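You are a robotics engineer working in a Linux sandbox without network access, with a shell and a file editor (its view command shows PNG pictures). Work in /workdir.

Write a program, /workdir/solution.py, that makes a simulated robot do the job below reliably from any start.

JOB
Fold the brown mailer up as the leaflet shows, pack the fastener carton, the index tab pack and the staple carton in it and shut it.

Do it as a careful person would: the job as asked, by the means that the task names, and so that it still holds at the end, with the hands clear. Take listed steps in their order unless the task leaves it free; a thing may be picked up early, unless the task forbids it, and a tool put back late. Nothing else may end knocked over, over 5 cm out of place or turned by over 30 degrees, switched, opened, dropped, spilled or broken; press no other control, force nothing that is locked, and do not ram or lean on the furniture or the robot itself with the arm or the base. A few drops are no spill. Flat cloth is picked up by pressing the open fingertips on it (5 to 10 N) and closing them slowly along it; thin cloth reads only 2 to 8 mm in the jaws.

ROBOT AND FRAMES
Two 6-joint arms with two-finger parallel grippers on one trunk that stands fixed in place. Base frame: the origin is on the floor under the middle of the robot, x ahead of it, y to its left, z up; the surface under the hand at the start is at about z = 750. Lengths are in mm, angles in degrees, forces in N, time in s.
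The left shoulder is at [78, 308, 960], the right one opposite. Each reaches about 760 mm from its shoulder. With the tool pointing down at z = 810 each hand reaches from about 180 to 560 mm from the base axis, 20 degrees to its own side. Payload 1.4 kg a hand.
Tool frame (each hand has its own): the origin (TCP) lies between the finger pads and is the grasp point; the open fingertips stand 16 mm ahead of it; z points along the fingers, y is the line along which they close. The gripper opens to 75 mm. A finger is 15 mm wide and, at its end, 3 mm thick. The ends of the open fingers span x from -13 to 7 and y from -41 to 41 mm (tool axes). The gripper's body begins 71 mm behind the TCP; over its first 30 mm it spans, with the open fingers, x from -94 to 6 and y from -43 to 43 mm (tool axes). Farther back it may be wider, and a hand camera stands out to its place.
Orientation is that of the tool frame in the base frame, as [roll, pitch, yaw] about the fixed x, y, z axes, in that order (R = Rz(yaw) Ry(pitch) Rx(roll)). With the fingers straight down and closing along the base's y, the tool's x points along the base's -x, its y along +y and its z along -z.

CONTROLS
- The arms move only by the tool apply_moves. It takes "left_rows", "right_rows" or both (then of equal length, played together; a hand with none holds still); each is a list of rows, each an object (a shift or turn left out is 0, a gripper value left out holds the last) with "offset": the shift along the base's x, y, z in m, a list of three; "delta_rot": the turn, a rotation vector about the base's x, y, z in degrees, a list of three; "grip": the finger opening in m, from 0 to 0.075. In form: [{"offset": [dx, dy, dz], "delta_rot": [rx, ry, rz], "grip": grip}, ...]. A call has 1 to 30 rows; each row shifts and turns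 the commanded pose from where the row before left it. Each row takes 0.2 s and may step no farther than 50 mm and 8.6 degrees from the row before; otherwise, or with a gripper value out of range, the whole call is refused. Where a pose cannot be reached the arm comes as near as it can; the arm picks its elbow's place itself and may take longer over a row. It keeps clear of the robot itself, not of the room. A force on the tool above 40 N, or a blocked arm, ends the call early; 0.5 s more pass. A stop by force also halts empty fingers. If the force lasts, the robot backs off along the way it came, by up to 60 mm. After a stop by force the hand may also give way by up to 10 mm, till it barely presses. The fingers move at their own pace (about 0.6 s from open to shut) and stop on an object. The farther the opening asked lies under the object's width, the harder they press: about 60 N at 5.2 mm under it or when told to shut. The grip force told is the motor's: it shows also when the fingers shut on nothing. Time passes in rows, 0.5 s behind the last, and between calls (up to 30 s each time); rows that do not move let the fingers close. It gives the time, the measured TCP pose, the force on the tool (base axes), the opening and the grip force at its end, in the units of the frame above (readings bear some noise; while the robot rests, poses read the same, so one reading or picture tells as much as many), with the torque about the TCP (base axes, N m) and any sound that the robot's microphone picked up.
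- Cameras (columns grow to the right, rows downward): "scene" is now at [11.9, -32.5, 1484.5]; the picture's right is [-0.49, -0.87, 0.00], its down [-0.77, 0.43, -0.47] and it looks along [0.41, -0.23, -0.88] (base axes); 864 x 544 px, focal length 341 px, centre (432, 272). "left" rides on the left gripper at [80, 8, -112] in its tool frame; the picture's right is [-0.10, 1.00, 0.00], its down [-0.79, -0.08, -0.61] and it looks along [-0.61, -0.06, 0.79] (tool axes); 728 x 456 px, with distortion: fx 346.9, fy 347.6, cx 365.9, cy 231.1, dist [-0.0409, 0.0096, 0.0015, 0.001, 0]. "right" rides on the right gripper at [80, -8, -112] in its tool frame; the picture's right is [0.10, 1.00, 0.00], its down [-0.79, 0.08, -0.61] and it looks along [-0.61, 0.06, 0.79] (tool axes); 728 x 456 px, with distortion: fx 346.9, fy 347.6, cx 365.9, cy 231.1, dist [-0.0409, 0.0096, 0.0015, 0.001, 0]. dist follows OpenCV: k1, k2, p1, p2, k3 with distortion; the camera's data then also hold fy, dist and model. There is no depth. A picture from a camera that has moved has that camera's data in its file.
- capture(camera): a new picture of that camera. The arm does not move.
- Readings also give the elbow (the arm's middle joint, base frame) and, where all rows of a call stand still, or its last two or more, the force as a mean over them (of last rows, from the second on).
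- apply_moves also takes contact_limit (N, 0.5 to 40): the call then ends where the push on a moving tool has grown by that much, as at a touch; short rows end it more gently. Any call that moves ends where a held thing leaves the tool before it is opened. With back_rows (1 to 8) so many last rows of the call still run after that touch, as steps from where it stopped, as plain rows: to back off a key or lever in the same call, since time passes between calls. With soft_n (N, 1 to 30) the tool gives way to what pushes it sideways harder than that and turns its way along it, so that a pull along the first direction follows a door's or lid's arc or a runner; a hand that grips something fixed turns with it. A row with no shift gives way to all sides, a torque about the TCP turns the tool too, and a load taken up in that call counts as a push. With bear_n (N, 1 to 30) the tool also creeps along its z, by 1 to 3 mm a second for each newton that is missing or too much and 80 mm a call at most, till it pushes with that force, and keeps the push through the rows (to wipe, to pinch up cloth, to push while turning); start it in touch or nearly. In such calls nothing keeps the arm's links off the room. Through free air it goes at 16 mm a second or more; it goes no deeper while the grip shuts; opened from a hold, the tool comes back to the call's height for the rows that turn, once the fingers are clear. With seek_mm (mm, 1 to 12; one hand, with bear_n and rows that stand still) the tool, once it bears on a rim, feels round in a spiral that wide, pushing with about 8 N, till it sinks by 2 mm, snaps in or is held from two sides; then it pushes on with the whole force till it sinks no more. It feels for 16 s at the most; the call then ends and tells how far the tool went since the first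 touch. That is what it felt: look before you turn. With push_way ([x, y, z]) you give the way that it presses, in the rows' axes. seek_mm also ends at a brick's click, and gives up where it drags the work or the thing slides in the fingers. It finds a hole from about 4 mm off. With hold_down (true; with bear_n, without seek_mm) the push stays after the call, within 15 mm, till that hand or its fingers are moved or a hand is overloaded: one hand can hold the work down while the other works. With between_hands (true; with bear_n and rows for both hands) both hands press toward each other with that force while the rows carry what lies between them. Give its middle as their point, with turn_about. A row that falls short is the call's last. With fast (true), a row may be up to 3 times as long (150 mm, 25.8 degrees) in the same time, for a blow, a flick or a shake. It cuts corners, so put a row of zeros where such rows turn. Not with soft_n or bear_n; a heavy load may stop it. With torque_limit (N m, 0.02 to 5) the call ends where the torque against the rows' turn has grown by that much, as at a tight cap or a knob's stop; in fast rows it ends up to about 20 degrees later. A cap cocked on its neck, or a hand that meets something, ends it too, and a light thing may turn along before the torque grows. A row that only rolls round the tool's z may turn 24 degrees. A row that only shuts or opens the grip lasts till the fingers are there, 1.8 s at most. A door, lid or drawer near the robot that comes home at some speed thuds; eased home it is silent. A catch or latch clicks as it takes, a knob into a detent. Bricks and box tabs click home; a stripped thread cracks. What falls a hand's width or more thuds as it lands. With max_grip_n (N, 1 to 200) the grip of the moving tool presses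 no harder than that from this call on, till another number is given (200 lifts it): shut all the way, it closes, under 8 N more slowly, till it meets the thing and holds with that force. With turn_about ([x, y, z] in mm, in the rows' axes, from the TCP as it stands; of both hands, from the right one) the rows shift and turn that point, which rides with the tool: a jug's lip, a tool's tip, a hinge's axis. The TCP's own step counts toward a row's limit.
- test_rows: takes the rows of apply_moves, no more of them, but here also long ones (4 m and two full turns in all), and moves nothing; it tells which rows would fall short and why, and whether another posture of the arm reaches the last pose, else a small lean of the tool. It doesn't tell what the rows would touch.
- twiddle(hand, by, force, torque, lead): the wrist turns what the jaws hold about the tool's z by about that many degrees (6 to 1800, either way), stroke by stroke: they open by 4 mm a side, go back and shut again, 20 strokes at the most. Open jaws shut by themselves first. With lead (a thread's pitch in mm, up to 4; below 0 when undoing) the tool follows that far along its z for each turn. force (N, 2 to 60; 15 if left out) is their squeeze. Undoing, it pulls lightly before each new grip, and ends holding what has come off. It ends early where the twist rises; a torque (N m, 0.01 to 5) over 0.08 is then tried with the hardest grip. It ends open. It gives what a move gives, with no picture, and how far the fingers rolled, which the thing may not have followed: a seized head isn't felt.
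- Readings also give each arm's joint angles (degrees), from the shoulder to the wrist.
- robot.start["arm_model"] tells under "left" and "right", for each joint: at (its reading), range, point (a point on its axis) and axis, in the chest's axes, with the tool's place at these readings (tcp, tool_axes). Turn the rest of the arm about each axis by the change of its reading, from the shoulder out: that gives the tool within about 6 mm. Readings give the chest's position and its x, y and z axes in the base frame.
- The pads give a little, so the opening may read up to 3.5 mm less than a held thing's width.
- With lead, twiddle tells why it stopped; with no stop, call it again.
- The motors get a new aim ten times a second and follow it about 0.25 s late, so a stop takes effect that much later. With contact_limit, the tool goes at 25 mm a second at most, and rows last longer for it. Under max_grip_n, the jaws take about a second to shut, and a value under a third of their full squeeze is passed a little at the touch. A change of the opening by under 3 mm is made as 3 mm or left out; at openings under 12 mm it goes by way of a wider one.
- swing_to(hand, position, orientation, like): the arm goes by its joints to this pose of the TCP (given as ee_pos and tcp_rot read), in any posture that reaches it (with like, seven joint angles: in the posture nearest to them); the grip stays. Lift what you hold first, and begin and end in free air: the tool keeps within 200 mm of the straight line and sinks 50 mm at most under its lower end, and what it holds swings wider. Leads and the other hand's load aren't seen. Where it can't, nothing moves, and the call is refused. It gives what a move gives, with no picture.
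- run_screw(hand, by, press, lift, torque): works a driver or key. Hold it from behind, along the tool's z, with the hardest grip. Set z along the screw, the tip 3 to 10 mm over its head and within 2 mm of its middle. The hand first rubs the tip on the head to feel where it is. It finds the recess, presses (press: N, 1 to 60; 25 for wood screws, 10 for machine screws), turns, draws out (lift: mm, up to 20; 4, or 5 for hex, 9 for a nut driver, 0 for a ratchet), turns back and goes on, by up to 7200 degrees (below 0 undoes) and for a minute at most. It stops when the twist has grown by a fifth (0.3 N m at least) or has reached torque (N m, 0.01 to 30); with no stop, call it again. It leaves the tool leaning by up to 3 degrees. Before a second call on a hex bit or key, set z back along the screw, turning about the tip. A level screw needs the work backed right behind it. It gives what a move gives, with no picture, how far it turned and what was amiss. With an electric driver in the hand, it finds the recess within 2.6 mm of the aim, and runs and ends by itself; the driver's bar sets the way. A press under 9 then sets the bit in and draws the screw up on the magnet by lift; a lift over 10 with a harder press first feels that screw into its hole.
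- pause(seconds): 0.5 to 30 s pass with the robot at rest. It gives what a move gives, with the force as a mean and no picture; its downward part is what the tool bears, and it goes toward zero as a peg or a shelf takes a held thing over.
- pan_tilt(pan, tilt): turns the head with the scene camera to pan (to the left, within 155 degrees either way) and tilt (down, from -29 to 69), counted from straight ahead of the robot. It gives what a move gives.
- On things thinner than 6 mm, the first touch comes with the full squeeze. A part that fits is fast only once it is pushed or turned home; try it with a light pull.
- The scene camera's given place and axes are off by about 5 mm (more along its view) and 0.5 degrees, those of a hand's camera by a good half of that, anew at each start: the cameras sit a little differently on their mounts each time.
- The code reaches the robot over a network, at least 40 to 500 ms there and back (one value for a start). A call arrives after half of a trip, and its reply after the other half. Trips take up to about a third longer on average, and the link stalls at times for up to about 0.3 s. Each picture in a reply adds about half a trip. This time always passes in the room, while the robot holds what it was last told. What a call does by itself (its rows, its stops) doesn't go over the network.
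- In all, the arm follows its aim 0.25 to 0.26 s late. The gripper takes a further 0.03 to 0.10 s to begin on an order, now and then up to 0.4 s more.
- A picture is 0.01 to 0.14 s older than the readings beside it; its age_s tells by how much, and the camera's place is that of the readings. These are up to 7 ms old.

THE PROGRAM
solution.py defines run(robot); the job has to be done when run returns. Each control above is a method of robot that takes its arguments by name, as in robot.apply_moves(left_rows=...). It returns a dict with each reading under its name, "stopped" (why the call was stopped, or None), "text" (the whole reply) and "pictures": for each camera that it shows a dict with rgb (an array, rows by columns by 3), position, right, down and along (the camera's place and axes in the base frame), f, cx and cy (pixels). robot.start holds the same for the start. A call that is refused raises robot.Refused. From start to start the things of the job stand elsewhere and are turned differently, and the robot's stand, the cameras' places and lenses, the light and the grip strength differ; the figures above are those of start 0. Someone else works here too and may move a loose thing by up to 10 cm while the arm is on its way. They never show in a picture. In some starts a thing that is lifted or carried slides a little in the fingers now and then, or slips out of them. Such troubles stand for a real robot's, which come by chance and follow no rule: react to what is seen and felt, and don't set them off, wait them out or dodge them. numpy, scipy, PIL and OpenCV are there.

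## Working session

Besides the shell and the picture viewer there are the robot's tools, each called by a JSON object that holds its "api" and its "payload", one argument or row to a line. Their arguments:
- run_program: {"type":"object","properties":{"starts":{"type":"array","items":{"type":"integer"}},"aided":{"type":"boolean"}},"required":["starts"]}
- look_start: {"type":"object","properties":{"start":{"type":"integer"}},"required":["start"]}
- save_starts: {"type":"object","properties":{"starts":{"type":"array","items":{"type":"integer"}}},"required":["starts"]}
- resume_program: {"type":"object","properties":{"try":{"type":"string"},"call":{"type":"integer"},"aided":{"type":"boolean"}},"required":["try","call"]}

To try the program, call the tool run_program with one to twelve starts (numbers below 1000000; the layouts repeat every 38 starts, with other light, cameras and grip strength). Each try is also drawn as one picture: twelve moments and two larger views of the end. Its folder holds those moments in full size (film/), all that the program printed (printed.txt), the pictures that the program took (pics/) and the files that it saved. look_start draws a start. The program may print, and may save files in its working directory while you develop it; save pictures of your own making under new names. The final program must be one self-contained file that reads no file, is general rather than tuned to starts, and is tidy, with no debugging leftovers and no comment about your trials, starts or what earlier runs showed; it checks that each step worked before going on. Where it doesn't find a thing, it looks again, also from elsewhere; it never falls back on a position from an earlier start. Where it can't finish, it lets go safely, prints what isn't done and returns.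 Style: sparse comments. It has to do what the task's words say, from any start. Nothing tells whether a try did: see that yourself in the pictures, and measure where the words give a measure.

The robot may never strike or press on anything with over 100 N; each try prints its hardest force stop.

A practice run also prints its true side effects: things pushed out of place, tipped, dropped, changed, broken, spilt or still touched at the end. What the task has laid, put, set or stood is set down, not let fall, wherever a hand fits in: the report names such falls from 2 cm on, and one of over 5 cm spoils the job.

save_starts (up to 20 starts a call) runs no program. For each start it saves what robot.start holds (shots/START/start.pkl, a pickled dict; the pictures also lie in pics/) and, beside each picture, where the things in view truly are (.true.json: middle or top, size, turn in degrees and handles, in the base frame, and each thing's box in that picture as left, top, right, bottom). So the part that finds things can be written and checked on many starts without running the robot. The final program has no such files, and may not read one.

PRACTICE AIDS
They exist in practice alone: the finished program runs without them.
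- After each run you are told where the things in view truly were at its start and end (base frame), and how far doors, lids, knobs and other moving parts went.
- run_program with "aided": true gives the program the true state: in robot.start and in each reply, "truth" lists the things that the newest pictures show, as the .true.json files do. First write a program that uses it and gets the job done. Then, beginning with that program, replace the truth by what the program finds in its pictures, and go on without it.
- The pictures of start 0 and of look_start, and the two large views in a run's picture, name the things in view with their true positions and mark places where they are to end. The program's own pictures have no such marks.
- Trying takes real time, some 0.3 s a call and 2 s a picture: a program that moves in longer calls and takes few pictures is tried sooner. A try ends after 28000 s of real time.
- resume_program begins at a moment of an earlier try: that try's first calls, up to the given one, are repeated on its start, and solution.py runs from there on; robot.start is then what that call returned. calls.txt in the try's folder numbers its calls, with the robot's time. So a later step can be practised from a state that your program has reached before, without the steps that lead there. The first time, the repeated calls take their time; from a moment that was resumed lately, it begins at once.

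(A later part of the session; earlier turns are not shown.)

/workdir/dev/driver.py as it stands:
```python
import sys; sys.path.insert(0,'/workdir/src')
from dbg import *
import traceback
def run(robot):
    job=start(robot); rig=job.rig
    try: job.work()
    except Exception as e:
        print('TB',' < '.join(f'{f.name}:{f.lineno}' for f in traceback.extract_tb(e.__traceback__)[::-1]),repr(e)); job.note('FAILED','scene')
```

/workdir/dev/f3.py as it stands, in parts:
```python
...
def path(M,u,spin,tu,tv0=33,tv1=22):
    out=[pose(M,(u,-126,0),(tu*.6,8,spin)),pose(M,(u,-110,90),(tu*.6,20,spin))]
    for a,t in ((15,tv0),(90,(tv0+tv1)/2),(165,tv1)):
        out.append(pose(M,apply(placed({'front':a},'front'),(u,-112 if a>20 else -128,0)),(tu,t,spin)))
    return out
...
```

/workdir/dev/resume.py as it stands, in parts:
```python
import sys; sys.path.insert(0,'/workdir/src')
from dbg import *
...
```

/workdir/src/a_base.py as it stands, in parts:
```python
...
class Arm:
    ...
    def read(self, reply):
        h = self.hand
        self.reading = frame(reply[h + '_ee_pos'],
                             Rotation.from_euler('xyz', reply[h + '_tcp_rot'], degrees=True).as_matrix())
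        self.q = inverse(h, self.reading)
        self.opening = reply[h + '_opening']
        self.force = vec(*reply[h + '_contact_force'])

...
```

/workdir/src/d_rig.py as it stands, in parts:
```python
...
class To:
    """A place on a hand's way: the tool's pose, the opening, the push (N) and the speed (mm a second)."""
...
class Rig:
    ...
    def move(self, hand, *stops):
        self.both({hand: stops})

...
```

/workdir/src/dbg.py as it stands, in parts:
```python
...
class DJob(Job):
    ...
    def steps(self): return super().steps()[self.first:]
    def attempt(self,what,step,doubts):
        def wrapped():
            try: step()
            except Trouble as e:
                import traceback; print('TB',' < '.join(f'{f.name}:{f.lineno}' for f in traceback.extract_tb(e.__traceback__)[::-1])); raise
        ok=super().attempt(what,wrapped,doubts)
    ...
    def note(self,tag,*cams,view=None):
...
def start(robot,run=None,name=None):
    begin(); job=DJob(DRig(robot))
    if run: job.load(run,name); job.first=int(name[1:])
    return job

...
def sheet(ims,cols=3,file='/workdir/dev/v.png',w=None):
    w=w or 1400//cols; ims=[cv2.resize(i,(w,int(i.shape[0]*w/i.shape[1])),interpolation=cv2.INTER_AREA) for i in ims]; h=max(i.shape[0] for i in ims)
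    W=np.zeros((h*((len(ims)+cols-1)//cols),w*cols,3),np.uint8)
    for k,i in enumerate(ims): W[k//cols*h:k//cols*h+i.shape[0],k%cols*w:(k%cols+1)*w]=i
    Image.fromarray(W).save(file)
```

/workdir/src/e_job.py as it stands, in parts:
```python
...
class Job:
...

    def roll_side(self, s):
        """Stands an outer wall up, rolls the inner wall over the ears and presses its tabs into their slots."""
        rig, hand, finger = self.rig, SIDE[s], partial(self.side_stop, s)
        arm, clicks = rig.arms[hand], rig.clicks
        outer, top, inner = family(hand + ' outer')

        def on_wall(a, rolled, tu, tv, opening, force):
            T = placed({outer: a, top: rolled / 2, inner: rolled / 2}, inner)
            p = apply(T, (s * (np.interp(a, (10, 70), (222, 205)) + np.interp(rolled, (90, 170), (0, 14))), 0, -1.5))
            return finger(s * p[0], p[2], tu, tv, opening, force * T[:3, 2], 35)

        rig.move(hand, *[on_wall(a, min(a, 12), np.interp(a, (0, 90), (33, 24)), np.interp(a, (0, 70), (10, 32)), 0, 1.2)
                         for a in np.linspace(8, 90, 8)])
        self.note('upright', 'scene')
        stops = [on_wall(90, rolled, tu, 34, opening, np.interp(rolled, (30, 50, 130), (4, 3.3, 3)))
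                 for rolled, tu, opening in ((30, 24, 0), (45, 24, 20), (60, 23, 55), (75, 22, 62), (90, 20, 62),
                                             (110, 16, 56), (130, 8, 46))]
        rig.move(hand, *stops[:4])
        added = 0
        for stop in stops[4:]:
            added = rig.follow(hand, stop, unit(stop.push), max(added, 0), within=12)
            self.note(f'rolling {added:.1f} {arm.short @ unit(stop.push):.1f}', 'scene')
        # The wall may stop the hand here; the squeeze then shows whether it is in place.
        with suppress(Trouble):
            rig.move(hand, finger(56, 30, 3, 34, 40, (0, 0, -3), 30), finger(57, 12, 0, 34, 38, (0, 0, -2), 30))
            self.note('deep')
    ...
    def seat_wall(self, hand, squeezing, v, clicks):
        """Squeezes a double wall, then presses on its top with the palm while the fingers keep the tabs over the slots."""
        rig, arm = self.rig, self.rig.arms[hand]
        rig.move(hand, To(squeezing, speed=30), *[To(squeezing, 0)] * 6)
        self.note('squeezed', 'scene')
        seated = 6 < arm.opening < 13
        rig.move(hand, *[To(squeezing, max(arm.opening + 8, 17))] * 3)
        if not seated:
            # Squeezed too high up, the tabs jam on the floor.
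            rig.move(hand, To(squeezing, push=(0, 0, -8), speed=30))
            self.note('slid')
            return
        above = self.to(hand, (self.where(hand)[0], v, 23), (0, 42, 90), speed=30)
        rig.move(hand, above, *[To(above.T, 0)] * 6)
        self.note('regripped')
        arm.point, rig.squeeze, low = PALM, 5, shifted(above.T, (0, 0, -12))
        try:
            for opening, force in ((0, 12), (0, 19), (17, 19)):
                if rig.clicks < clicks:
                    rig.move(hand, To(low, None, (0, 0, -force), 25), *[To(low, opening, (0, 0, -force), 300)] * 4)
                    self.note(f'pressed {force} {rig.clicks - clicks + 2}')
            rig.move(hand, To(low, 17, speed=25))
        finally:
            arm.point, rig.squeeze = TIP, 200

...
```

{"api": "resume_program", "payload": {
  "try": "069_start103",
  "call": 200,
  "aided": true
}}

```text
start 103: the program ran to its end; ended at 577 s after 77 calls; force stops 0; side effects: mailer right back ear is still touched; mailer left side is still touched; mailer left inner is still touched; picture: runs/070_start103/film.png
truly, at the start (base frame, mm): brown mailer middle [421.0, -265.0, 751.0], turned -50.0 degrees; fastener carton middle [340.0, 90.0, 766.0], turned -93.0 degrees; brown mailer inside top [424.0, -263.0, 753.0], turned -50.0 degrees; index tab pack middle [425.0, 90.0, 766.0], turned -90.0 degrees; staple carton middle [510.0, 90.0, 766.0], turned -87.0 degrees; brown mailer left outer wall middle [339.0, -167.0, 751.0], turned to -0.0 degrees (shut 90.0, open 0.0); brown mailer left wall top middle [315.0, -138.0, 751.0], turned to 0.0 degrees (shut 90.0, open 0.0); brown mailer left front ear middle [278.0, -235.0, 751.0], turned to -0.0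 degrees (shut 90.0, open 0.0); brown mailer left inner wall middle [291.0, -110.0, 751.0], turned to 0.0 degrees (shut 90.0, open 0.0); brown mailer left back ear middle [416.0, -119.0, 751.0], turned to 0.0 degrees (shut 90.0, open 0.0); brown mailer front wall middle [351.0, -324.0, 751.0], turned to 0.0 degrees (shut 90.0, open 0.0); brown mailer back wall middle [492.0, -206.0, 751.0], turned to -0.0 degrees (shut 90.0, open 0.0); brown mailer left lid wing middle [492.0, -66.0, 751.0], turned to 0.0 degrees (shut 90.0, open 0.0); brown mailer lid middle [561.0, -148.0, 751.0], turned to 0.0 degrees (shut 90.0, open 0.0); brown mailer right outer wall middle [504.0, -363.0, 751.0], turned to -0.0 degrees (shut 90.0, open 0.0); brown mailer right front ear middle [426.0, -412.0, 751.0], turned to -0.0 degrees (shut 90.0, open 0.0)
truly, at the end (base frame, mm): brown mailer middle [387.0, -239.0, 751.0], turned -94.0 degrees; fastener carton middle [340.0, 90.0, 766.0], turned -93.0 degrees; brown mailer inside top [391.0, -239.0, 753.0], turned -94.0 degrees; index tab pack middle [425.0, 90.0, 766.0], turned -90.0 degrees; staple carton middle [510.0, 90.0, 766.0], turned -87.0 degrees; brown mailer left back ear middle [427.0, -152.0, 786.0], turned to 89.9 degrees (shut 90.0, open 0.0); brown mailer left outer wall middle [394.0, -146.0, 786.0], turned to 90.3 degrees (shut 90.0, open 0.0); brown mailer left inner wall middle [394.0, -153.0, 787.0], turned to 97.1 degrees (shut 90.0, open 0.0); brown mailer right back ear middle [414.0, -332.0, 786.0], turned to 88.8 degrees (shut 90.0, open 0.0); brown mailer left wall top middle [394.0, -150.0, 821.0], turned to 83.4 degrees (shut 90.0, open 0.0); brown mailer right front ear middle [348.0, -323.0, 785.0],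 turned to 96.7 degrees (shut 90.0, open 0.0); brown mailer right outer wall middle [377.0, -366.0, 752.0], turned to 0.3 degrees (shut 90.0, open 0.0); brown mailer right lid wing middle [443.0, -351.0, 876.0], turned to 0.0 degrees (shut 90.0, open 0.0); brown mailer right wall top middle [374.0, -404.0, 752.0], turned to -0.0 degrees (shut 90.0, open 0.0); brown mailer back wall middle [446.0, -243.0, 786.0], turned to 87.3 degrees (shut 90.0, open 0.0); brown mailer left lid wing middle [460.0, -137.0, 876.0], turned to 0.1 degrees (shut 90.0, open 0.0)
truly, parts that move: brown mailer left outer wall turns from 90 (shut) to 0 (open) degrees: -0 at the start, -1.2 to 90.4 on the way, 90.3 at the end; brown mailer left wall top turns from 90 (shut) to 0 (open) degrees: 0 at the start, 0 to 92.4 on the way, 83.4 at the end; brown mailer left front ear turns from 90 (shut) to 0 (open) degrees: -0 at the start, -56.8 to 160.5 on the way, 89.9 at the end; brown mailer left inner wall turns from 90 (shut) to 0 (open) degrees: 0 at the start, 0 to 108.7 on the way, 97.1 at the end; brown mailer left back ear turns from 90 (shut) to 0 (open) degrees: 0 at the start, 0 to 164.1 on the way, 89.9 at the end; brown mailer front wall turns from 90 (shut) to 0 (open) degrees: 0 at the start, 0 to 154.6 on the way, 88.2 at the end; brown mailer back wall turns from 90 (shut) to 0 (open) degrees: -0 at the start, -0 to 91.9 on the way, 87.3 at the end; brown mailer left lid wing turns from 90 (shut) to 0 (open) degrees: 0 at the start, 0 to 0.1 on the way, 0.1 at the end
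```

```bash
cd /workdir; sed -n '/upright/,$p' runs/070_start103/out.txt | sed -E 's/M=[0-9,-]+ -?[0-9]+ //; s/  +/ /g' | cut -c1-190
```

```text
#255 547s upright: t0 B=87.5 lfe=95.3 rfe=96.8 lt=6.1 li=5.4 L[-86.7 2.2 115.2]o0 R[93.4 31.3 37.7]o2
#258 551s rolling -0.4 -4.0: t0 lfe=95.3 rfe=96.8 lbe=97.0 lo=81.8 lt=85.8 li=11.8 L[-82.6 1.5 63.7]o62 R[93.8 31.3 37.8]o2
#260 553s rolling 0.1 1.0: t0 lfe=95.6 rfe=96.8 lbe=98.0 lo=80.4 li=14.5 L[-84.7 0.7 59.4]o56 R[93.8 31.1 37.7]o2
#265 557s rolling 2.3 11.8: t2 lfe=95.4 rfe=96.8 lbe=114.2 lo=87.2 lt=86.2 li=19.0 L[-76.2 4.6 59.7]o46 R[93.6 31. 37.7]o2
#266 559s deep: t0 B=87.4 rfe=96.7 lt=92.4 li=69.9 L[-82.4 -1.2 7.8]o38 R[93.5 30.8 37.7]o2
 !! 267 stopped in row 7 (left hand): the held thing left the tool; the commanded pose is now the measured one
#270 564s squeezed: t0 B=87.3 rfe=96.7 lt=71.7 li=108.5 L[-89. -1. 9.]o8 R[92.9 30.3 37.8]o2
#272 570s regripped: t0 B=87.3 rfe=96.7 lt=73.9 li=106.3 L[-90.1 19.7 24.8]o8 R[92.6 30.2 37.8]o2
 !! 273 heard: click, click
#273 572s pressed 12 2: t0 B=87.3 rfe=96.7 lt=81.4 li=98.9 L[-90.6 -39. 75.3]o9 R[92.5 29.9 37.7]o2
#276 576s wall: t0 B=87.3 rfe=96.7 lt=83.4 li=97.1 L[-92. 22.6 14.9]o9 R[92.6 29.8 37.7]o2
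#277 576s done: t0 B=87.3 rfe=96.7 lt=83.4 li=97.1 L[-92. 22.6 14.9]o9 R[92.6 29.8 37.7]o2
```

```bash
cd /workdir && sed -n '266,274p' runs/069_start103/calls.txt | cut -c1-400
```

```text
266 560.4 s apply_moves
267 560.6 s capture
268 562.6 s apply_moves
269 565.2 s apply_moves
270 567.3 s apply_moves
271 567.5 s capture
272 569.7 s apply_moves
273 572.5 s apply_moves
274 572.6 s capture
```

```bash
cd /workdir && cat >> src/dbg.py <<'E'
def patch(name,*pairs):
    import inspect,textwrap,e_job
    s=textwrap.dedent(inspect.getsource(getattr(Job,name)))
    for a,b in pairs:
        assert a in s,a
        s=s.replace(a,b)
    d={}; exec(s,e_job.__dict__,d); setattr(Job,name,d[name])
E
cat > solution.py <<'E'
import sys; sys.path.insert(0,'/workdir/src')
from dbg import *
import traceback
def run(robot):
    patch('roll_side',("on_wall(90, rolled, tu, 34","on_wall(np.interp(rolled,(60,110,130),(90,86,91)), rolled, tu, 34"))
    job=start(robot,'069_start103','s6')
    try: job.steps()[0][1](); job.note('done','scene')
    except Exception as e:
        print('TB',' < '.join(f'{f.name}:{f.lineno}' for f in traceback.extract_tb(e.__traceback__)[::-1]),repr(e)); job.note('FAILED','scene')
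E
cat > dev/r <<'E'
#!/bin/bash
d=$(ls -d /workdir/runs/* | tail -1); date; echo $d
sed -n "/${1:-upright}/,\$p" $d/out.txt | sed -E 's/M=[0-9,-]+ -?[0-9]+ //; s/  +/ /g; s/; the commanded pose is now the measured one//' | cut -c1-${W:-190}
E
chmod +x dev/r
```

```text
(no output)
```

{"api": "resume_program", "payload": {
  "try": "069_start103",
  "call": 200,
  "aided": true
}}

```text
start 103: the program ran to its end; ended at 576 s after 74 calls; force stops 0; side effects: mailer right back ear is still touched; mailer left side is still touched; mailer left inner is still touched; picture: runs/071_start103/film.png
truly, at the start (base frame, mm): brown mailer middle [421.0, -265.0, 751.0], turned -50.0 degrees; fastener carton middle [340.0, 90.0, 766.0], turned -93.0 degrees; brown mailer inside top [424.0, -263.0, 753.0], turned -50.0 degrees; index tab pack middle [425.0, 90.0, 766.0], turned -90.0 degrees; staple carton middle [510.0, 90.0, 766.0], turned -87.0 degrees; brown mailer left outer wall middle [339.0, -167.0, 751.0], turned to -0.0 degrees (shut 90.0, open 0.0); brown mailer left wall top middle [315.0, -138.0, 751.0], turned to 0.0 degrees (shut 90.0, open 0.0); brown mailer left front ear middle [278.0, -235.0, 751.0], turned to -0.0 degrees (shut 90.0, open 0.0); brown mailer left inner wall middle [291.0, -110.0, 751.0], turned to 0.0 degrees (shut 90.0, open 0.0); brown mailer left back ear middle [416.0, -119.0, 751.0], turned to 0.0 degrees (shut 90.0, open 0.0); brown mailer front wall middle [351.0, -324.0, 751.0], turned to 0.0 degrees (shut 90.0, open 0.0); brown mailer back wall middle [492.0, -206.0, 751.0], turned to -0.0 degrees (shut 90.0, open 0.0); brown mailer left lid wing middle [492.0, -66.0, 751.0], turned to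 0.0 degrees (shut 90.0, open 0.0); brown mailer lid middle [561.0, -148.0, 751.0], turned to 0.0 degrees (shut 90.0, open 0.0); brown mailer right outer wall middle [504.0, -363.0, 751.0], turned to -0.0 degrees (shut 90.0, open 0.0); brown mailer right front ear middle [426.0, -412.0, 751.0], turned to -0.0 degrees (shut 90.0, open 0.0)
truly, at the end (base frame, mm): brown mailer middle [391.0, -240.0, 751.0], turned -97.0 degrees; fastener carton middle [340.0, 90.0, 766.0], turned -93.0 degrees; brown mailer inside top [395.0, -240.0, 753.0], turned -97.0 degrees; staple carton middle [510.0, 90.0, 766.0], turned -87.0 degrees; brown mailer left outer wall middle [403.0, -148.0, 786.0], turned to 90.3 degrees (shut 90.0, open 0.0); brown mailer left inner wall middle [402.0, -154.0, 787.0], turned to 98.0 degrees (shut 90.0, open 0.0); brown mailer right back ear middle [413.0, -335.0, 786.0], turned to 87.0 degrees (shut 90.0, open 0.0); brown mailer left back ear middle [435.0, -155.0, 786.0], turned to 89.9 degrees (shut 90.0, open 0.0); brown mailer left wall top middle [402.0, -151.0, 821.0], turned to 82.4 degrees (shut 90.0, open 0.0); brown mailer left front ear middle [369.0, -147.0, 785.0], turned to 89.9 degrees (shut 90.0, open 0.0); brown mailer right front ear middle [348.0, -322.0, 785.0], turned to 96.7 degrees (shut 90.0, open 0.0); brown mailer right outer wall middle [376.0, -367.0, 752.0], turned to 0.4 degrees (shut 90.0, open 0.0); brown mailer right lid wing middle [443.0, -355.0, 876.0], turned to 0.0 degrees (shut 90.0, open 0.0); brown mailer right wall top middle [371.0, -405.0, 752.0], turned to -0.0 degrees (shut 90.0, open 0.0); brown mailer back wall middle [450.0, -247.0, 786.0], turned to 87.0 degrees (shut 90.0, open 0.0); brown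 mailer left lid wing middle [469.0, -141.0, 876.0], turned to 0.0 degrees (shut 90.0, open 0.0)
truly, parts that move: brown mailer left outer wall turns from 90 (shut) to 0 (open) degrees: -0 at the start, -1.2 to 90.7 on the way, 90.3 at the end; brown mailer left wall top turns from 90 (shut) to 0 (open) degrees: 0 at the start, 0 to 90.8 on the way, 82.4 at the end; brown mailer left front ear turns from 90 (shut) to 0 (open) degrees: -0 at the start, -0 to 104.7 on the way, 89.9 at the end; brown mailer left inner wall turns from 90 (shut) to 0 (open) degrees: 0 at the start, 0 to 103 on the way, 98 at the end; brown mailer left back ear turns from 90 (shut) to 0 (open) degrees: 0 at the start, 0 to 122.4 on the way, 89.9 at the end; brown mailer front wall turns from 90 (shut) to 0 (open) degrees: 0 at the start, 0 to 92.4 on the way, 88.1 at the end; brown mailer back wall turns from 90 (shut) to 0 (open) degrees: -0 at the start, -0 to 92 on the way, 87 at the end; brown mailer left lid wing turns from 90 (shut) to 0 (open) degrees: 0 at the start, 0 to 0.1 on the way, 0 at the end
```

```bash
cd /workdir && dev/r
```

```text
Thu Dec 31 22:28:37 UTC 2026
/workdir/runs/071_start103
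#253 546s upright: t0 B=87.3 lfe=95.3 rfe=96.8 lbe=97.0 rbe=85.9 lt=6.4 li=5.7 L[-86.7 -0.2 115.1]o0 R[94.2 34.2 38.5]o2
#256 550s rolling -0.2 -1.7: t0 B=87.2 lfe=95.3 rfe=96.8 lbe=97.0 lo=83.5 lt=77.3 li=12.3 L[-81.9 -0.4 67.7]o62 R[94.4 34. 38.5]o2
#258 552s rolling 0.0 0.3: t0 F=88.1 B=87.2 lfe=95.3 rfe=96.8 lbe=102.1 rbe=88.4 lo=78.9 li=13.7 L[-86.7 -1.7 60.3]o56 R[94.1 33.8 38.6]o2
#263 556s rolling 2.4 12.6: t2 F=88.1 lfe=95.2 rfe=96.8 lbe=120.7 rbe=88.1 lo=86.7 lt=87.4 li=16.4 L[-76.7 3.3 61.5]o46 R[94.1 33.7 38.6]o2
#264 559s deep: t3 F=87.9 lfe=104.7 rfe=96.8 lbe=121.1 rbe=87.5 lt=48.5 li=68.0 L[-73. 6.2 57.8]o39 R[95. 33.6 38.6]o2
#267 564s squeezed: t0 F=87.9 B=87.1 rfe=96.7 rbe=87.4 lt=70.8 li=103.0 L[-84. 6.2 36.8]o12 R[95.7 33.6 38.6]o2
#269 570s regripped: t0 F=87.4 B=87.1 rfe=96.7 rbe=87.2 L[-86.6 13.7 32.9]o8 R[96.8 33.3 38.6]o2
 !! 270 heard: click, click
#270 572s pressed 12 2: t0 F=87.6 B=87.0 rfe=96.7 rbe=87.0 L[-85.9 -41.9 74.8]o10 R[96.7 33.1 38.5]o2
#273 576s wall: t0 F=88.1 B=87.0 rfe=96.7 rbe=87.0 L[-87.1 19.7 15.3]o9 R[97. 33. 38.5]o2
#274 576s done: t0 F=88.1 B=87.0 rfe=96.7 rbe=87.0 L[-87.1 19.7 15.3]o9 R[97. 33. 38.5]o2
```

```bash
cd /workdir && cat > solution.py <<'E'
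import sys; sys.path.insert(0,'/workdir/src')
from dbg import *
import traceback
def run(robot):
    patch('roll_side',("on_wall(90, rolled, tu, 34","on_wall(np.interp(rolled,(45,90,110,130),(90,95,95,92)), rolled, tu, 34"))
    job=start(robot,'069_start103','s6')
    try: job.steps()[0][1](); job.note('done','scene')
    except Exception as e:
        print('TB',' < '.join(f'{f.name}:{f.lineno}' for f in traceback.extract_tb(e.__traceback__)[::-1]),repr(e)); job.note('FAILED','scene')
E
```

```text
(no output)
```

{"api": "resume_program", "payload": {
  "try": "069_start103",
  "call": 200,
  "aided": true
}}

```text
start 103: the program ran to its end; ended at 572 s after 71 calls; force stops 0; side effects: mailer right back ear is still touched; mailer left side is still touched; mailer left inner is still touched; picture: runs/072_start103/film.png
truly, at the start (base frame, mm): brown mailer middle [421.0, -265.0, 751.0], turned -50.0 degrees; fastener carton middle [340.0, 90.0, 766.0], turned -93.0 degrees; brown mailer inside top [424.0, -263.0, 753.0], turned -50.0 degrees; index tab pack middle [425.0, 90.0, 766.0], turned -90.0 degrees; staple carton middle [510.0, 90.0, 766.0], turned -87.0 degrees; brown mailer left outer wall middle [339.0, -167.0, 751.0], turned to -0.0 degrees (shut 90.0, open 0.0); brown mailer left wall top middle [315.0, -138.0, 751.0], turned to 0.0 degrees (shut 90.0, open 0.0); brown mailer left front ear middle [278.0, -235.0, 751.0], turned to -0.0 degrees (shut 90.0, open 0.0); brown mailer left inner wall middle [291.0, -110.0, 751.0], turned to 0.0 degrees (shut 90.0, open 0.0); brown mailer left back ear middle [416.0, -119.0, 751.0], turned to 0.0 degrees (shut 90.0, open 0.0); brown mailer front wall middle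 [351.0, -324.0, 751.0], turned to 0.0 degrees (shut 90.0, open 0.0); brown mailer back wall middle [492.0, -206.0, 751.0], turned to -0.0 degrees (shut 90.0, open 0.0); brown mailer left lid wing middle [492.0, -66.0, 751.0], turned to 0.0 degrees (shut 90.0, open 0.0); brown mailer lid middle [561.0, -148.0, 751.0], turned to 0.0 degrees (shut 90.0, open 0.0); brown mailer right outer wall middle [504.0, -363.0, 751.0], turned to -0.0 degrees (shut 90.0, open 0.0); brown mailer right front ear middle [426.0, -412.0, 751.0], turned to -0.0 degrees (shut 90.0, open 0.0)
truly, at the end (base frame, mm): brown mailer middle [391.0, -242.0, 751.0], turned -92.0 degrees; brown mailer inside top [395.0, -242.0, 753.0], turned -92.0 degrees; staple carton middle [510.0, 90.0, 766.0], turned -87.0 degrees; brown mailer left back ear middle [427.0, -153.0, 785.0], turned to 89.9 degrees (shut 90.0, open 0.0); brown mailer left outer wall middle [394.0, -149.0, 786.0], turned to 90.3 degrees (shut 90.0, open 0.0); brown mailer left inner wall middle [394.0, -156.0, 787.0], turned to 95.2 degrees (shut 90.0, open 0.0); brown mailer right back ear middle [421.0, -333.0, 785.0], turned to 90.9 degrees (shut 90.0, open 0.0); brown mailer left wall top middle [394.0, -153.0, 821.0], turned to 85.2 degrees (shut 90.0, open 0.0); brown mailer left front ear middle [361.0, -151.0, 785.0], turned to 89.9 degrees (shut 90.0, open 0.0); brown mailer right front ear middle [355.0, -328.0, 785.0], turned to 96.7 degrees (shut 90.0, open 0.0); brown mailer right outer wall middle [387.0, -370.0, 752.0], turned to 0.4 degrees (shut 90.0, open 0.0); brown mailer right lid wing middle [450.0, -352.0, 876.0], turned to 0.0 degrees (shut 90.0, open 0.0); brown mailer right wall top middle [385.0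, -408.0, 752.0], turned to -0.0 degrees (shut 90.0, open 0.0); brown mailer back wall middle [450.0, -244.0, 786.0], turned to 88.2 degrees (shut 90.0, open 0.0); brown mailer left lid wing middle [457.0, -137.0, 876.0], turned to 0.1 degrees (shut 90.0, open 0.0); brown mailer front wall middle [332.0, -240.0, 786.0], turned to 88.2 degrees (shut 90.0, open 0.0)
truly, parts that move: brown mailer left outer wall turns from 90 (shut) to 0 (open) degrees: -0 at the start, -1.5 to 90.5 on the way, 90.3 at the end; brown mailer left wall top turns from 90 (shut) to 0 (open) degrees: 0 at the start, 0 to 98.1 on the way, 85.2 at the end; brown mailer left front ear turns from 90 (shut) to 0 (open) degrees: -0 at the start, -0 to 95.3 on the way, 89.9 at the end; brown mailer left inner wall turns from 90 (shut) to 0 (open) degrees: 0 at the start, 0 to 109.3 on the way, 95.2 at the end; brown mailer left back ear turns from 90 (shut) to 0 (open) degrees: 0 at the start, 0 to 98.1 on the way, 89.9 at the end; brown mailer front wall turns from 90 (shut) to 0 (open) degrees: 0 at the start, 0 to 92.4 on the way, 88.2 at the end; brown mailer back wall turns from 90 (shut) to 0 (open) degrees: -0 at the start, -0 to 92.4 on the way, 88.2 at the end; brown mailer left lid wing turns from 90 (shut) to 0 (open) degrees: 0 at the start, 0 to 0.1 on the way, 0.1 at the end
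```

```bash
cd /workdir && dev/r
```

```text
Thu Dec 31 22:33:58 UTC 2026
/workdir/runs/072_start103
#253 545s upright: t0 F=88.4 B=88.3 lfe=95.3 rfe=96.8 lbe=97.0 lt=6.6 li=5.7 L[-86.5 0.6 115.2]o0 R[92.5 29.4 40.2]o2
#256 549s rolling -0.8 -8.5: t0 F=88.4 B=88.3 lfe=95.3 rfe=96.8 lbe=96.4 rbe=91.6 lo=84.3 lt=92.5 li=11.4 L[-79.5 0.1 55.5]o62 R[92.9 29.2 40.1]o2
#258 551s rolling -0.0 -0.5: t0 F=88.4 B=88.3 lfe=95.1 rfe=96.8 lbe=95.5 lo=84.6 lt=88.0 li=21.8 L[-75.4 2.4 52.5]o56 R[92.7 28.9 40.6]o2
#260 552s rolling 0.2 5.6: t0 F=88.4 lfe=95.1 rfe=96.8 lbe=97.4 lo=86.3 lt=81.0 li=38.4 L[-74. 5.1 49.9]o46 R[92.8 28.9 40.6]o2
#261 555s deep: t0 B=88.3 rfe=96.8 lt=98.1 li=56.8 L[-74.5 -0.5 8.9]o38 R[92.8 28.8 40.6]o2
#264 559s squeezed: t0 F=88.1 B=88.3 rfe=96.7 lt=74.4 li=105.8 L[-87.7 -0.3 10.9]o9 R[92.9 28.7 40.4]o2
#266 564s regripped: t0 F=88.1 B=88.2 rfe=96.7 L[-88.7 17.6 22.4]o9 R[92.8 28.3 40.3]o2
 !! 267 heard: click, click
#267 567s pressed 12 2: t0 F=88.1 B=88.2 rfe=96.7 L[-87.9 -42.9 75. ]o9 R[92.9 28.1 40.2]o2
#270 571s wall: t0 F=88.2 B=88.2 rfe=96.7 L[-89.4 20.1 15.1]o9 R[93.5 28.1 40.5]o2
#271 571s done: t0 F=88.2 B=88.2 rfe=96.7 L[-89.4 20.1 15.1]o9 R[93.5 28.1 40.5]o2
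```

```bash
cd /workdir && python3 - <<'E'
p='src/e_job.py'; s=open(p).read()
old="""        stops = [on_wall(90, rolled, tu, 34, opening, np.interp(rolled, (30, 50, 130), (4, 3.3, 3)))
                 for rolled, tu, opening in ((30, 24, 0), (45, 24, 20), (60, 23, 55), (75, 22, 62), (90, 20, 62),
                                             (110, 16, 56), (130, 8, 46))]
"""
new="""        # Aiming past upright keeps the outer wall from falling back; the inner wall would then drag the ears in.
        stops = [on_wall(a, rolled, tu, 34, opening, np.interp(rolled, (30, 50, 130), (4, 3.3, 3)))
                 for a, rolled, tu, opening in ((90, 30, 24, 0), (90, 45, 24, 20), (92, 60, 23, 55), (93, 75, 22, 62),
                                                (94, 90, 20, 62), (94.5, 110, 16, 56), (92, 130, 8, 46))]
"""
assert old in s; s=s.replace(old,new)
old="""        seated = 6 < arm.opening < 13
        rig.move(hand, *[To(squeezing, max(arm.opening + 8, 17))] * 3)
        if not seated:
"""
new="""        rolled = 6 < arm.opening < 16
        rig.move(hand, *[To(squeezing, max(arm.opening + 6, 17))] * 3)
        if not rolled:
"""
assert old in s; s=s.replace(old,new)
open(p,'w').write(s)
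E
python3 -c "
import sys; sys.path.insert(0,'src')
from dbg import *
ims=[np.array(Image.open(f'runs/069_start103/v_{n}_scene.jpg'))[60:460,150:750] for n in ('282_trouble','291_located')]
sheet(ims,2)
"; sed -n '282,291p' runs/069_start103/calls.txt; grep -n '!!' runs/069_start103/out.txt | tail -3 | cut -c1-200; ls runs/069_start103/film
```

```text
282 584.7 s capture
283 587.1 s apply_moves
284 588.5 s apply_moves
285 590.0 s apply_moves
286 595.1 s apply_moves
287 597.6 s apply_moves
288 598.9 s apply_moves
289 600.4 s apply_moves
290 604.5 s apply_moves
291 604.7 s capture
12:   !! 73 FORCE left 25 [-1.5  3.  24.8] crease:385 crease_front_wall:457
14:   !! 74 FORCE left 25 [-2.   4.  24.7] crease:387 crease_front_wall:457
15:   !! 75 FORCE left 25 [-2.1  4.1 25. ] rise:240 crease:390
00_0s.png
01_74s.png
02_126s.png
03_221s.png
04_317s.png
05_433s.png
06_489s.png
07_551s.png
08_568s.png
09_606s.png
10_607s.png
11_609s.png
```

View /workdir/dev/v.png

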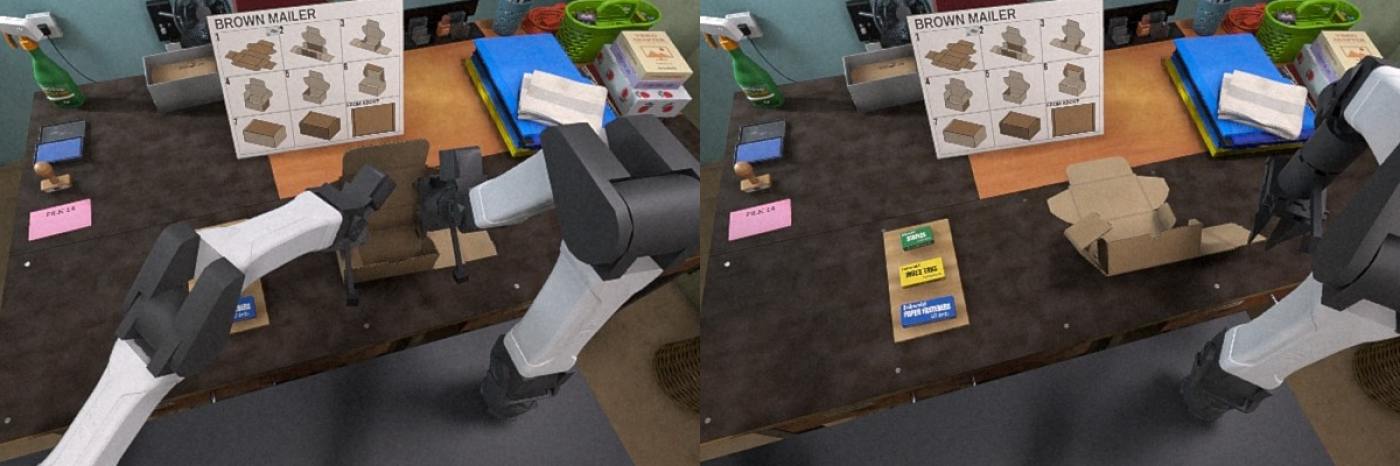

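```bash
cd /workdir && cp dev/driver.py solution.py && python3 dev/dry.py 2>&1 | tail -3; rm -rf old/src_073; cp -r src old/src_073
```

```text
## shutting the lid
above; pushed; lid 5.0 0.0 0.0; lid 11.0 0.0 0.0; lid 17.0 0.0 0.0; lid 23.0 0.0 0.0; lid 29.0 0.0 0.0; lid 35.0 0.0 0.0; lid 41.0 0.0 0.0; lid 47.0 0.0 0.0; lid 53.0 0.0 0.0; lid 59.0 0.0 0.0; lid 65.0 0.0 0.0; entered; tucked; down; pressed; {}
```

{"api": "run_program", "payload": {
  "starts": [104,105,106,107,108,109,110,111,112,113,114,115],
  "aided": true
}}

```text
start 104: the program ran to its end; ended at 1022 s after 551 calls; force stops 0; side effects: none; picture: runs/073_start104/film.png
truly, at the start (base frame, mm): brown mailer middle [329.0, -212.0, 751.0], turned -108.0 degrees; fastener carton middle [340.0, 140.0, 766.0], turned -93.0 degrees; brown mailer inside top [333.0, -214.0, 753.0], turned -108.0 degrees; index tab pack middle [425.0, 140.0, 766.0], turned -90.0 degrees; staple carton middle [510.0, 140.0, 766.0], turned -87.0 degrees; brown mailer left front ear middle [278.0, -75.0, 751.0], turned to -0.0 degrees (shut 90.0, open 0.0); brown mailer front wall middle [242.0, -185.0, 751.0], turned to 0.0 degrees (shut 90.0, open 0.0); brown mailer left outer wall middle [368.0, -90.0, 751.0], turned to -0.0 degrees (shut 90.0, open 0.0); goods board middle [425.0, 140.0, 754.0], turned -90.0 degrees; brown mailer left wall top middle [379.0, -54.0, 751.0], turned to 0.0 degrees (shut 90.0, open 0.0); brown mailer left inner wall middle [390.0, -19.0, 751.0], turned to 0.0 degrees (shut 90.0, open 0.0); brown mailer left back ear middle [450.0, -129.0, 751.0], turned to 0.0 degrees (shut 90.0, open 0.0); brown mailer back wall middle [417.0, -240.0, 751.0], turned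 to -0.0 degrees (shut 90.0, open 0.0); brown mailer right front ear middle [208.0, -295.0, 751.0], turned to -0.0 degrees (shut 90.0, open 0.0); brown mailer right outer wall middle [291.0, -334.0, 751.0], turned to -0.0 degrees (shut 90.0, open 0.0); brown mailer right back ear middle [381.0, -350.0, 751.0], turned to 0.0 degrees (shut 90.0, open 0.0)
truly, at the end (base frame, mm): brown mailer middle [396.0, -105.0, 751.0], turned -82.0 degrees; fastener carton middle [397.0, -109.0, 761.0], turned -81.0 degrees; brown mailer inside top [400.0, -104.0, 753.0], turned -82.0 degrees; index tab pack middle [401.0, -115.0, 778.0], turned -80.0 degrees; staple carton middle [401.0, -109.0, 794.0], turned -80.0 degrees; brown mailer right front ear middle [377.0, -199.0, 785.0], turned to 89.5 degrees (shut 90.0, open 0.0); brown mailer right wall top middle [408.0, -194.0, 821.0], turned to 83.4 degrees (shut 90.0, open 0.0); brown mailer right outer wall middle [409.0, -198.0, 786.0], turned to 89.6 degrees (shut 90.0, open 0.0); brown mailer right inner wall middle [408.0, -191.0, 787.0], turned to 96.0 degrees (shut 90.0, open 0.0); brown mailer right lid wing middle [408.0, -182.0, 793.0], turned to 98.1 degrees (shut 90.0, open 0.0); brown mailer right back ear middle [439.0, -190.0, 784.0], turned to 89.5 degrees (shut 90.0, open 0.0); brown mailer front wall middle [338.0, -113.0, 786.0], turned to 89.3 degrees (shut 90.0, open 0.0); brown mailer tuck flap middle [341.0, -113.0, 785.0], turned to 88.4 degrees (shut 90.0, open 0.0); cleaning drawer middle [363.0, -650.0, 637.0], slid to 0.0 (shut 0.0, open 270.0); brown mailer lid middle [396.0, -105.0, 818.0], turned to 91.3 degrees (shut 90.0, open 0.0); goods board middle [425.0, 140.0, 754.0], turned -90.0 degrees
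truly, parts that move: brown mailer left front ear turns from 90 (shut) to 0 (open) degrees: -0 at the start, -56.6 to 159.2 on the way, 89.6 at the end; brown mailer front wall turns from 90 (shut) to 0 (open) degrees: 0 at the start, 0 to 154.5 on the way, 89.3 at the end; brown mailer left outer wall turns from 90 (shut) to 0 (open) degrees: -0 at the start, -0.7 to 90.4 on the way, 89.6 at the end; brown mailer left wall top turns from 90 (shut) to 0 (open) degrees: 0 at the start, 0 to 98 on the way, 83.2 at the end; brown mailer left inner wall turns from 90 (shut) to 0 (open) degrees: 0 at the start, 0 to 109.5 on the way, 96.1 at the end; brown mailer left back ear turns from 90 (shut) to 0 (open) degrees: 0 at the start, -0.9 to 160.4 on the way, 89.5 at the end; brown mailer back wall turns from 90 (shut) to 0 (open) degrees: -0 at the start, -0 to 91.7 on the way, 91.1 at the end; brown mailer right front ear turns from 90 (shut) to 0 (open) degrees: -0 at the start, -50.1 to 163.1 on the way, 89.5 at the end

start 105: the program ran to its end; ended at 1032 s after 556 calls; force stops 0; side effects: none; picture: runs/073_start105/film.png
truly, at the start (base frame, mm): brown mailer middle [446.0, -233.0, 751.0], turned -64.0 degrees; fastener carton middle [451.0, 200.0, 766.0], turned -96.0 degrees; brown mailer inside top [450.0, -232.0, 753.0], turned -64.0 degrees; index tab pack middle [536.0, 197.0, 766.0], turned -92.0 degrees; staple carton middle [621.0, 193.0, 766.0], turned -89.0 degrees; brown mailer left front ear middle [314.0, -169.0, 751.0], turned to -0.0 degrees (shut 90.0, open 0.0); brown mailer left outer wall middle [390.0, -118.0, 751.0], turned to -0.0 degrees (shut 90.0, open 0.0); brown mailer left wall top middle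 [374.0, -84.0, 751.0], turned to 0.0 degrees (shut 90.0, open 0.0); brown mailer left inner wall middle [357.0, -51.0, 751.0], turned to 0.0 degrees (shut 90.0, open 0.0); brown mailer front wall middle [364.0, -274.0, 751.0], turned to 0.0 degrees (shut 90.0, open 0.0); brown mailer left back ear middle [477.0, -90.0, 751.0], turned to 0.0 degrees (shut 90.0, open 0.0); brown mailer back wall middle [529.0, -193.0, 751.0], turned to -0.0 degrees (shut 90.0, open 0.0); brown mailer right front ear middle [416.0, -377.0, 751.0], turned to -0.0 degrees (shut 90.0, open 0.0); brown mailer right outer wall middle [502.0, -348.0, 751.0], turned to -0.0 degrees (shut 90.0, open 0.0); brown mailer left lid wing middle [563.0, -57.0, 751.0], turned to 0.0 degrees (shut 90.0, open 0.0); brown mailer lid middle [610.0, -153.0, 751.0], turned to 0.0 degrees (shut 90.0, open 0.0)
truly, at the end (base frame, mm): brown mailer middle [400.0, -108.0, 751.0], turned -82.0 degrees; fastener carton middle [407.0, -109.0, 761.0], turned -81.0 degrees; brown mailer inside top [404.0, -108.0, 753.0], turned -82.0 degrees; index tab pack middle [404.0, -115.0, 778.0], turned -81.0 degrees; staple carton middle [407.0, -114.0, 794.0], turned -81.0 degrees; brown mailer right front ear middle [380.0, -202.0, 785.0], turned to 89.5 degrees (shut 90.0, open 0.0); brown mailer right wall top middle [412.0, -198.0, 821.0], turned to 85.8 degrees (shut 90.0, open 0.0); brown mailer right outer wall middle [412.0, -201.0, 786.0], turned to 89.6 degrees (shut 90.0, open 0.0); brown mailer right inner wall middle [411.0, -194.0, 787.0], turned to 93.6 degrees (shut 90.0, open 0.0); brown mailer right lid wing middle [412.0, -186.0, 793.0], turned to 97.6 degrees (shut 90.0, open 0.0); brown mailer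 right back ear middle [443.0, -193.0, 784.0], turned to 89.5 degrees (shut 90.0, open 0.0); brown mailer front wall middle [343.0, -116.0, 786.0], turned to 89.3 degrees (shut 90.0, open 0.0); brown mailer tuck flap middle [346.0, -115.0, 785.0], turned to 88.3 degrees (shut 90.0, open 0.0); brown mailer lid middle [400.0, -108.0, 818.0], turned to 91.3 degrees (shut 90.0, open 0.0); cleaning drawer middle [463.0, -600.0, 637.0], slid to 0.0 (shut 0.0, open 270.0); goods board middle [536.0, 196.0, 754.0], turned -92.0 degrees
truly, parts that move: brown mailer left front ear turns from 90 (shut) to 0 (open) degrees: -0 at the start, -56.8 to 160.1 on the way, 89.9 at the end; brown mailer left outer wall turns from 90 (shut) to 0 (open) degrees: -0 at the start, -1 to 90.5 on the way, 89.6 at the end; brown mailer left wall top turns from 90 (shut) to 0 (open) degrees: 0 at the start, 0 to 98.1 on the way, 82.9 at the end; brown mailer left inner wall turns from 90 (shut) to 0 (open) degrees: 0 at the start, 0 to 109.6 on the way, 96.5 at the end; brown mailer front wall turns from 90 (shut) to 0 (open) degrees: 0 at the start, -0.2 to 154.6 on the way, 89.3 at the end; brown mailer left back ear turns from 90 (shut) to 0 (open) degrees: 0 at the start, -0.2 to 161.4 on the way, 89.5 at the end; brown mailer back wall turns from 90 (shut) to 0 (open) degrees: -0 at the start, -0 to 91.1 on the way, 91.1 at the end; brown mailer right front ear turns from 90 (shut) to 0 (open) degrees: -0 at the start, -51.8 to 161.6 on the way, 89.5 at the end

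start 106: the program ran to its end; ended at 1063 s after 555 calls; force stops 0; side effects: none; picture: runs/073_start106/film.png
truly, at the start (base frame, mm): brown mailer middle [414.0, -218.0, 751.0], turned -74.0 degrees; fastener carton middle [340.0, 140.0, 766.0], turned -93.0 degrees; brown mailer inside top [418.0, -217.0, 753.0], turned -74.0 degrees; index tab pack middle [425.0, 140.0, 766.0], turned -90.0 degrees; staple carton middle [510.0, 140.0, 766.0], turned -87.0 degrees; brown mailer left front ear middle [294.0, -132.0, 751.0], turned to -0.0 degrees (shut 90.0, open 0.0); brown mailer left outer wall middle [378.0, -95.0, 751.0], turned to -0.0 degrees (shut 90.0, open 0.0); brown mailer left wall top middle [367.0, -59.0, 751.0], turned to 0.0 degrees (shut 90.0, open 0.0); brown mailer front wall middle [326.0, -244.0, 751.0], turned to 0.0 degrees (shut 90.0, open 0.0); goods board middle [425.0, 140.0, 754.0], turned -90.0 degrees; brown mailer left inner wall middle [357.0, -23.0, 751.0], turned to 0.0 degrees (shut 90.0, open 0.0); brown mailer left back ear middle [469.0, -82.0, 751.0], turned to 0.0 degrees (shut 90.0, open 0.0); brown mailer back wall middle [502.0, -192.0, 751.0], turned to -0.0 degrees (shut 90.0, open 0.0); brown mailer right front ear middle [359.0, -354.0, 751.0], turned to -0.0 degrees (shut 90.0, open 0.0); brown mailer right outer wall middle [449.0, -341.0, 751.0], turned to -0.0 degrees (shut 90.0, open 0.0); stationery drawer middle [364.0, 150.0, 637.0], slid to 0.0 (shut 0.0, open 270.0)
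truly, at the end (base frame, mm): brown mailer middle [411.0, -113.0, 751.0], turned -83.0 degrees; index tab pack middle [415.0, -109.0, 778.0], turned -82.0 degrees; staple carton middle [414.0, -115.0, 794.0], turned -83.0 degrees; brown mailer right front ear middle [389.0, -206.0, 785.0], turned to 89.5 degrees (shut 90.0, open 0.0); brown mailer right wall top middle [422.0, -202.0, 821.0], turned to 90.0 degrees (shut 90.0, open 0.0); brown mailer right outer wall middle [422.0, -206.0, 786.0], turned to 89.6 degrees (shut 90.0, open 0.0); brown mailer right inner wall middle [421.0, -199.0, 787.0], turned to 89.5 degrees (shut 90.0, open 0.0); brown mailer right lid wing middle [421.0, -190.0, 793.0], turned to 98.0 degrees (shut 90.0, open 0.0); brown mailer right back ear middle [452.0, -198.0, 784.0], turned to 89.5 degrees (shut 90.0, open 0.0); brown mailer front wall middle [353.0, -120.0, 786.0], turned to 89.3 degrees (shut 90.0, open 0.0); brown mailer tuck flap middle [356.0, -119.0, 785.0], turned to 88.4 degrees (shut 90.0, open 0.0); cleaning drawer middle [363.0, -650.0, 637.0], slid to 0.0 (shut 0.0, open 270.0); brown mailer lid middle [411.0, -113.0, 818.0], turned to 91.3 degrees (shut 90.0, open 0.0); goods board middle [425.0, 140.0, 754.0], turned -90.0 degrees; brown mailer back wall middle [467.0, -106.0, 786.0], turned to 91.1 degrees (shut 90.0, open 0.0); stationery drawer middle [364.0, 150.0, 637.0], slid to 0.0 (shut 0.0, open 270.0)
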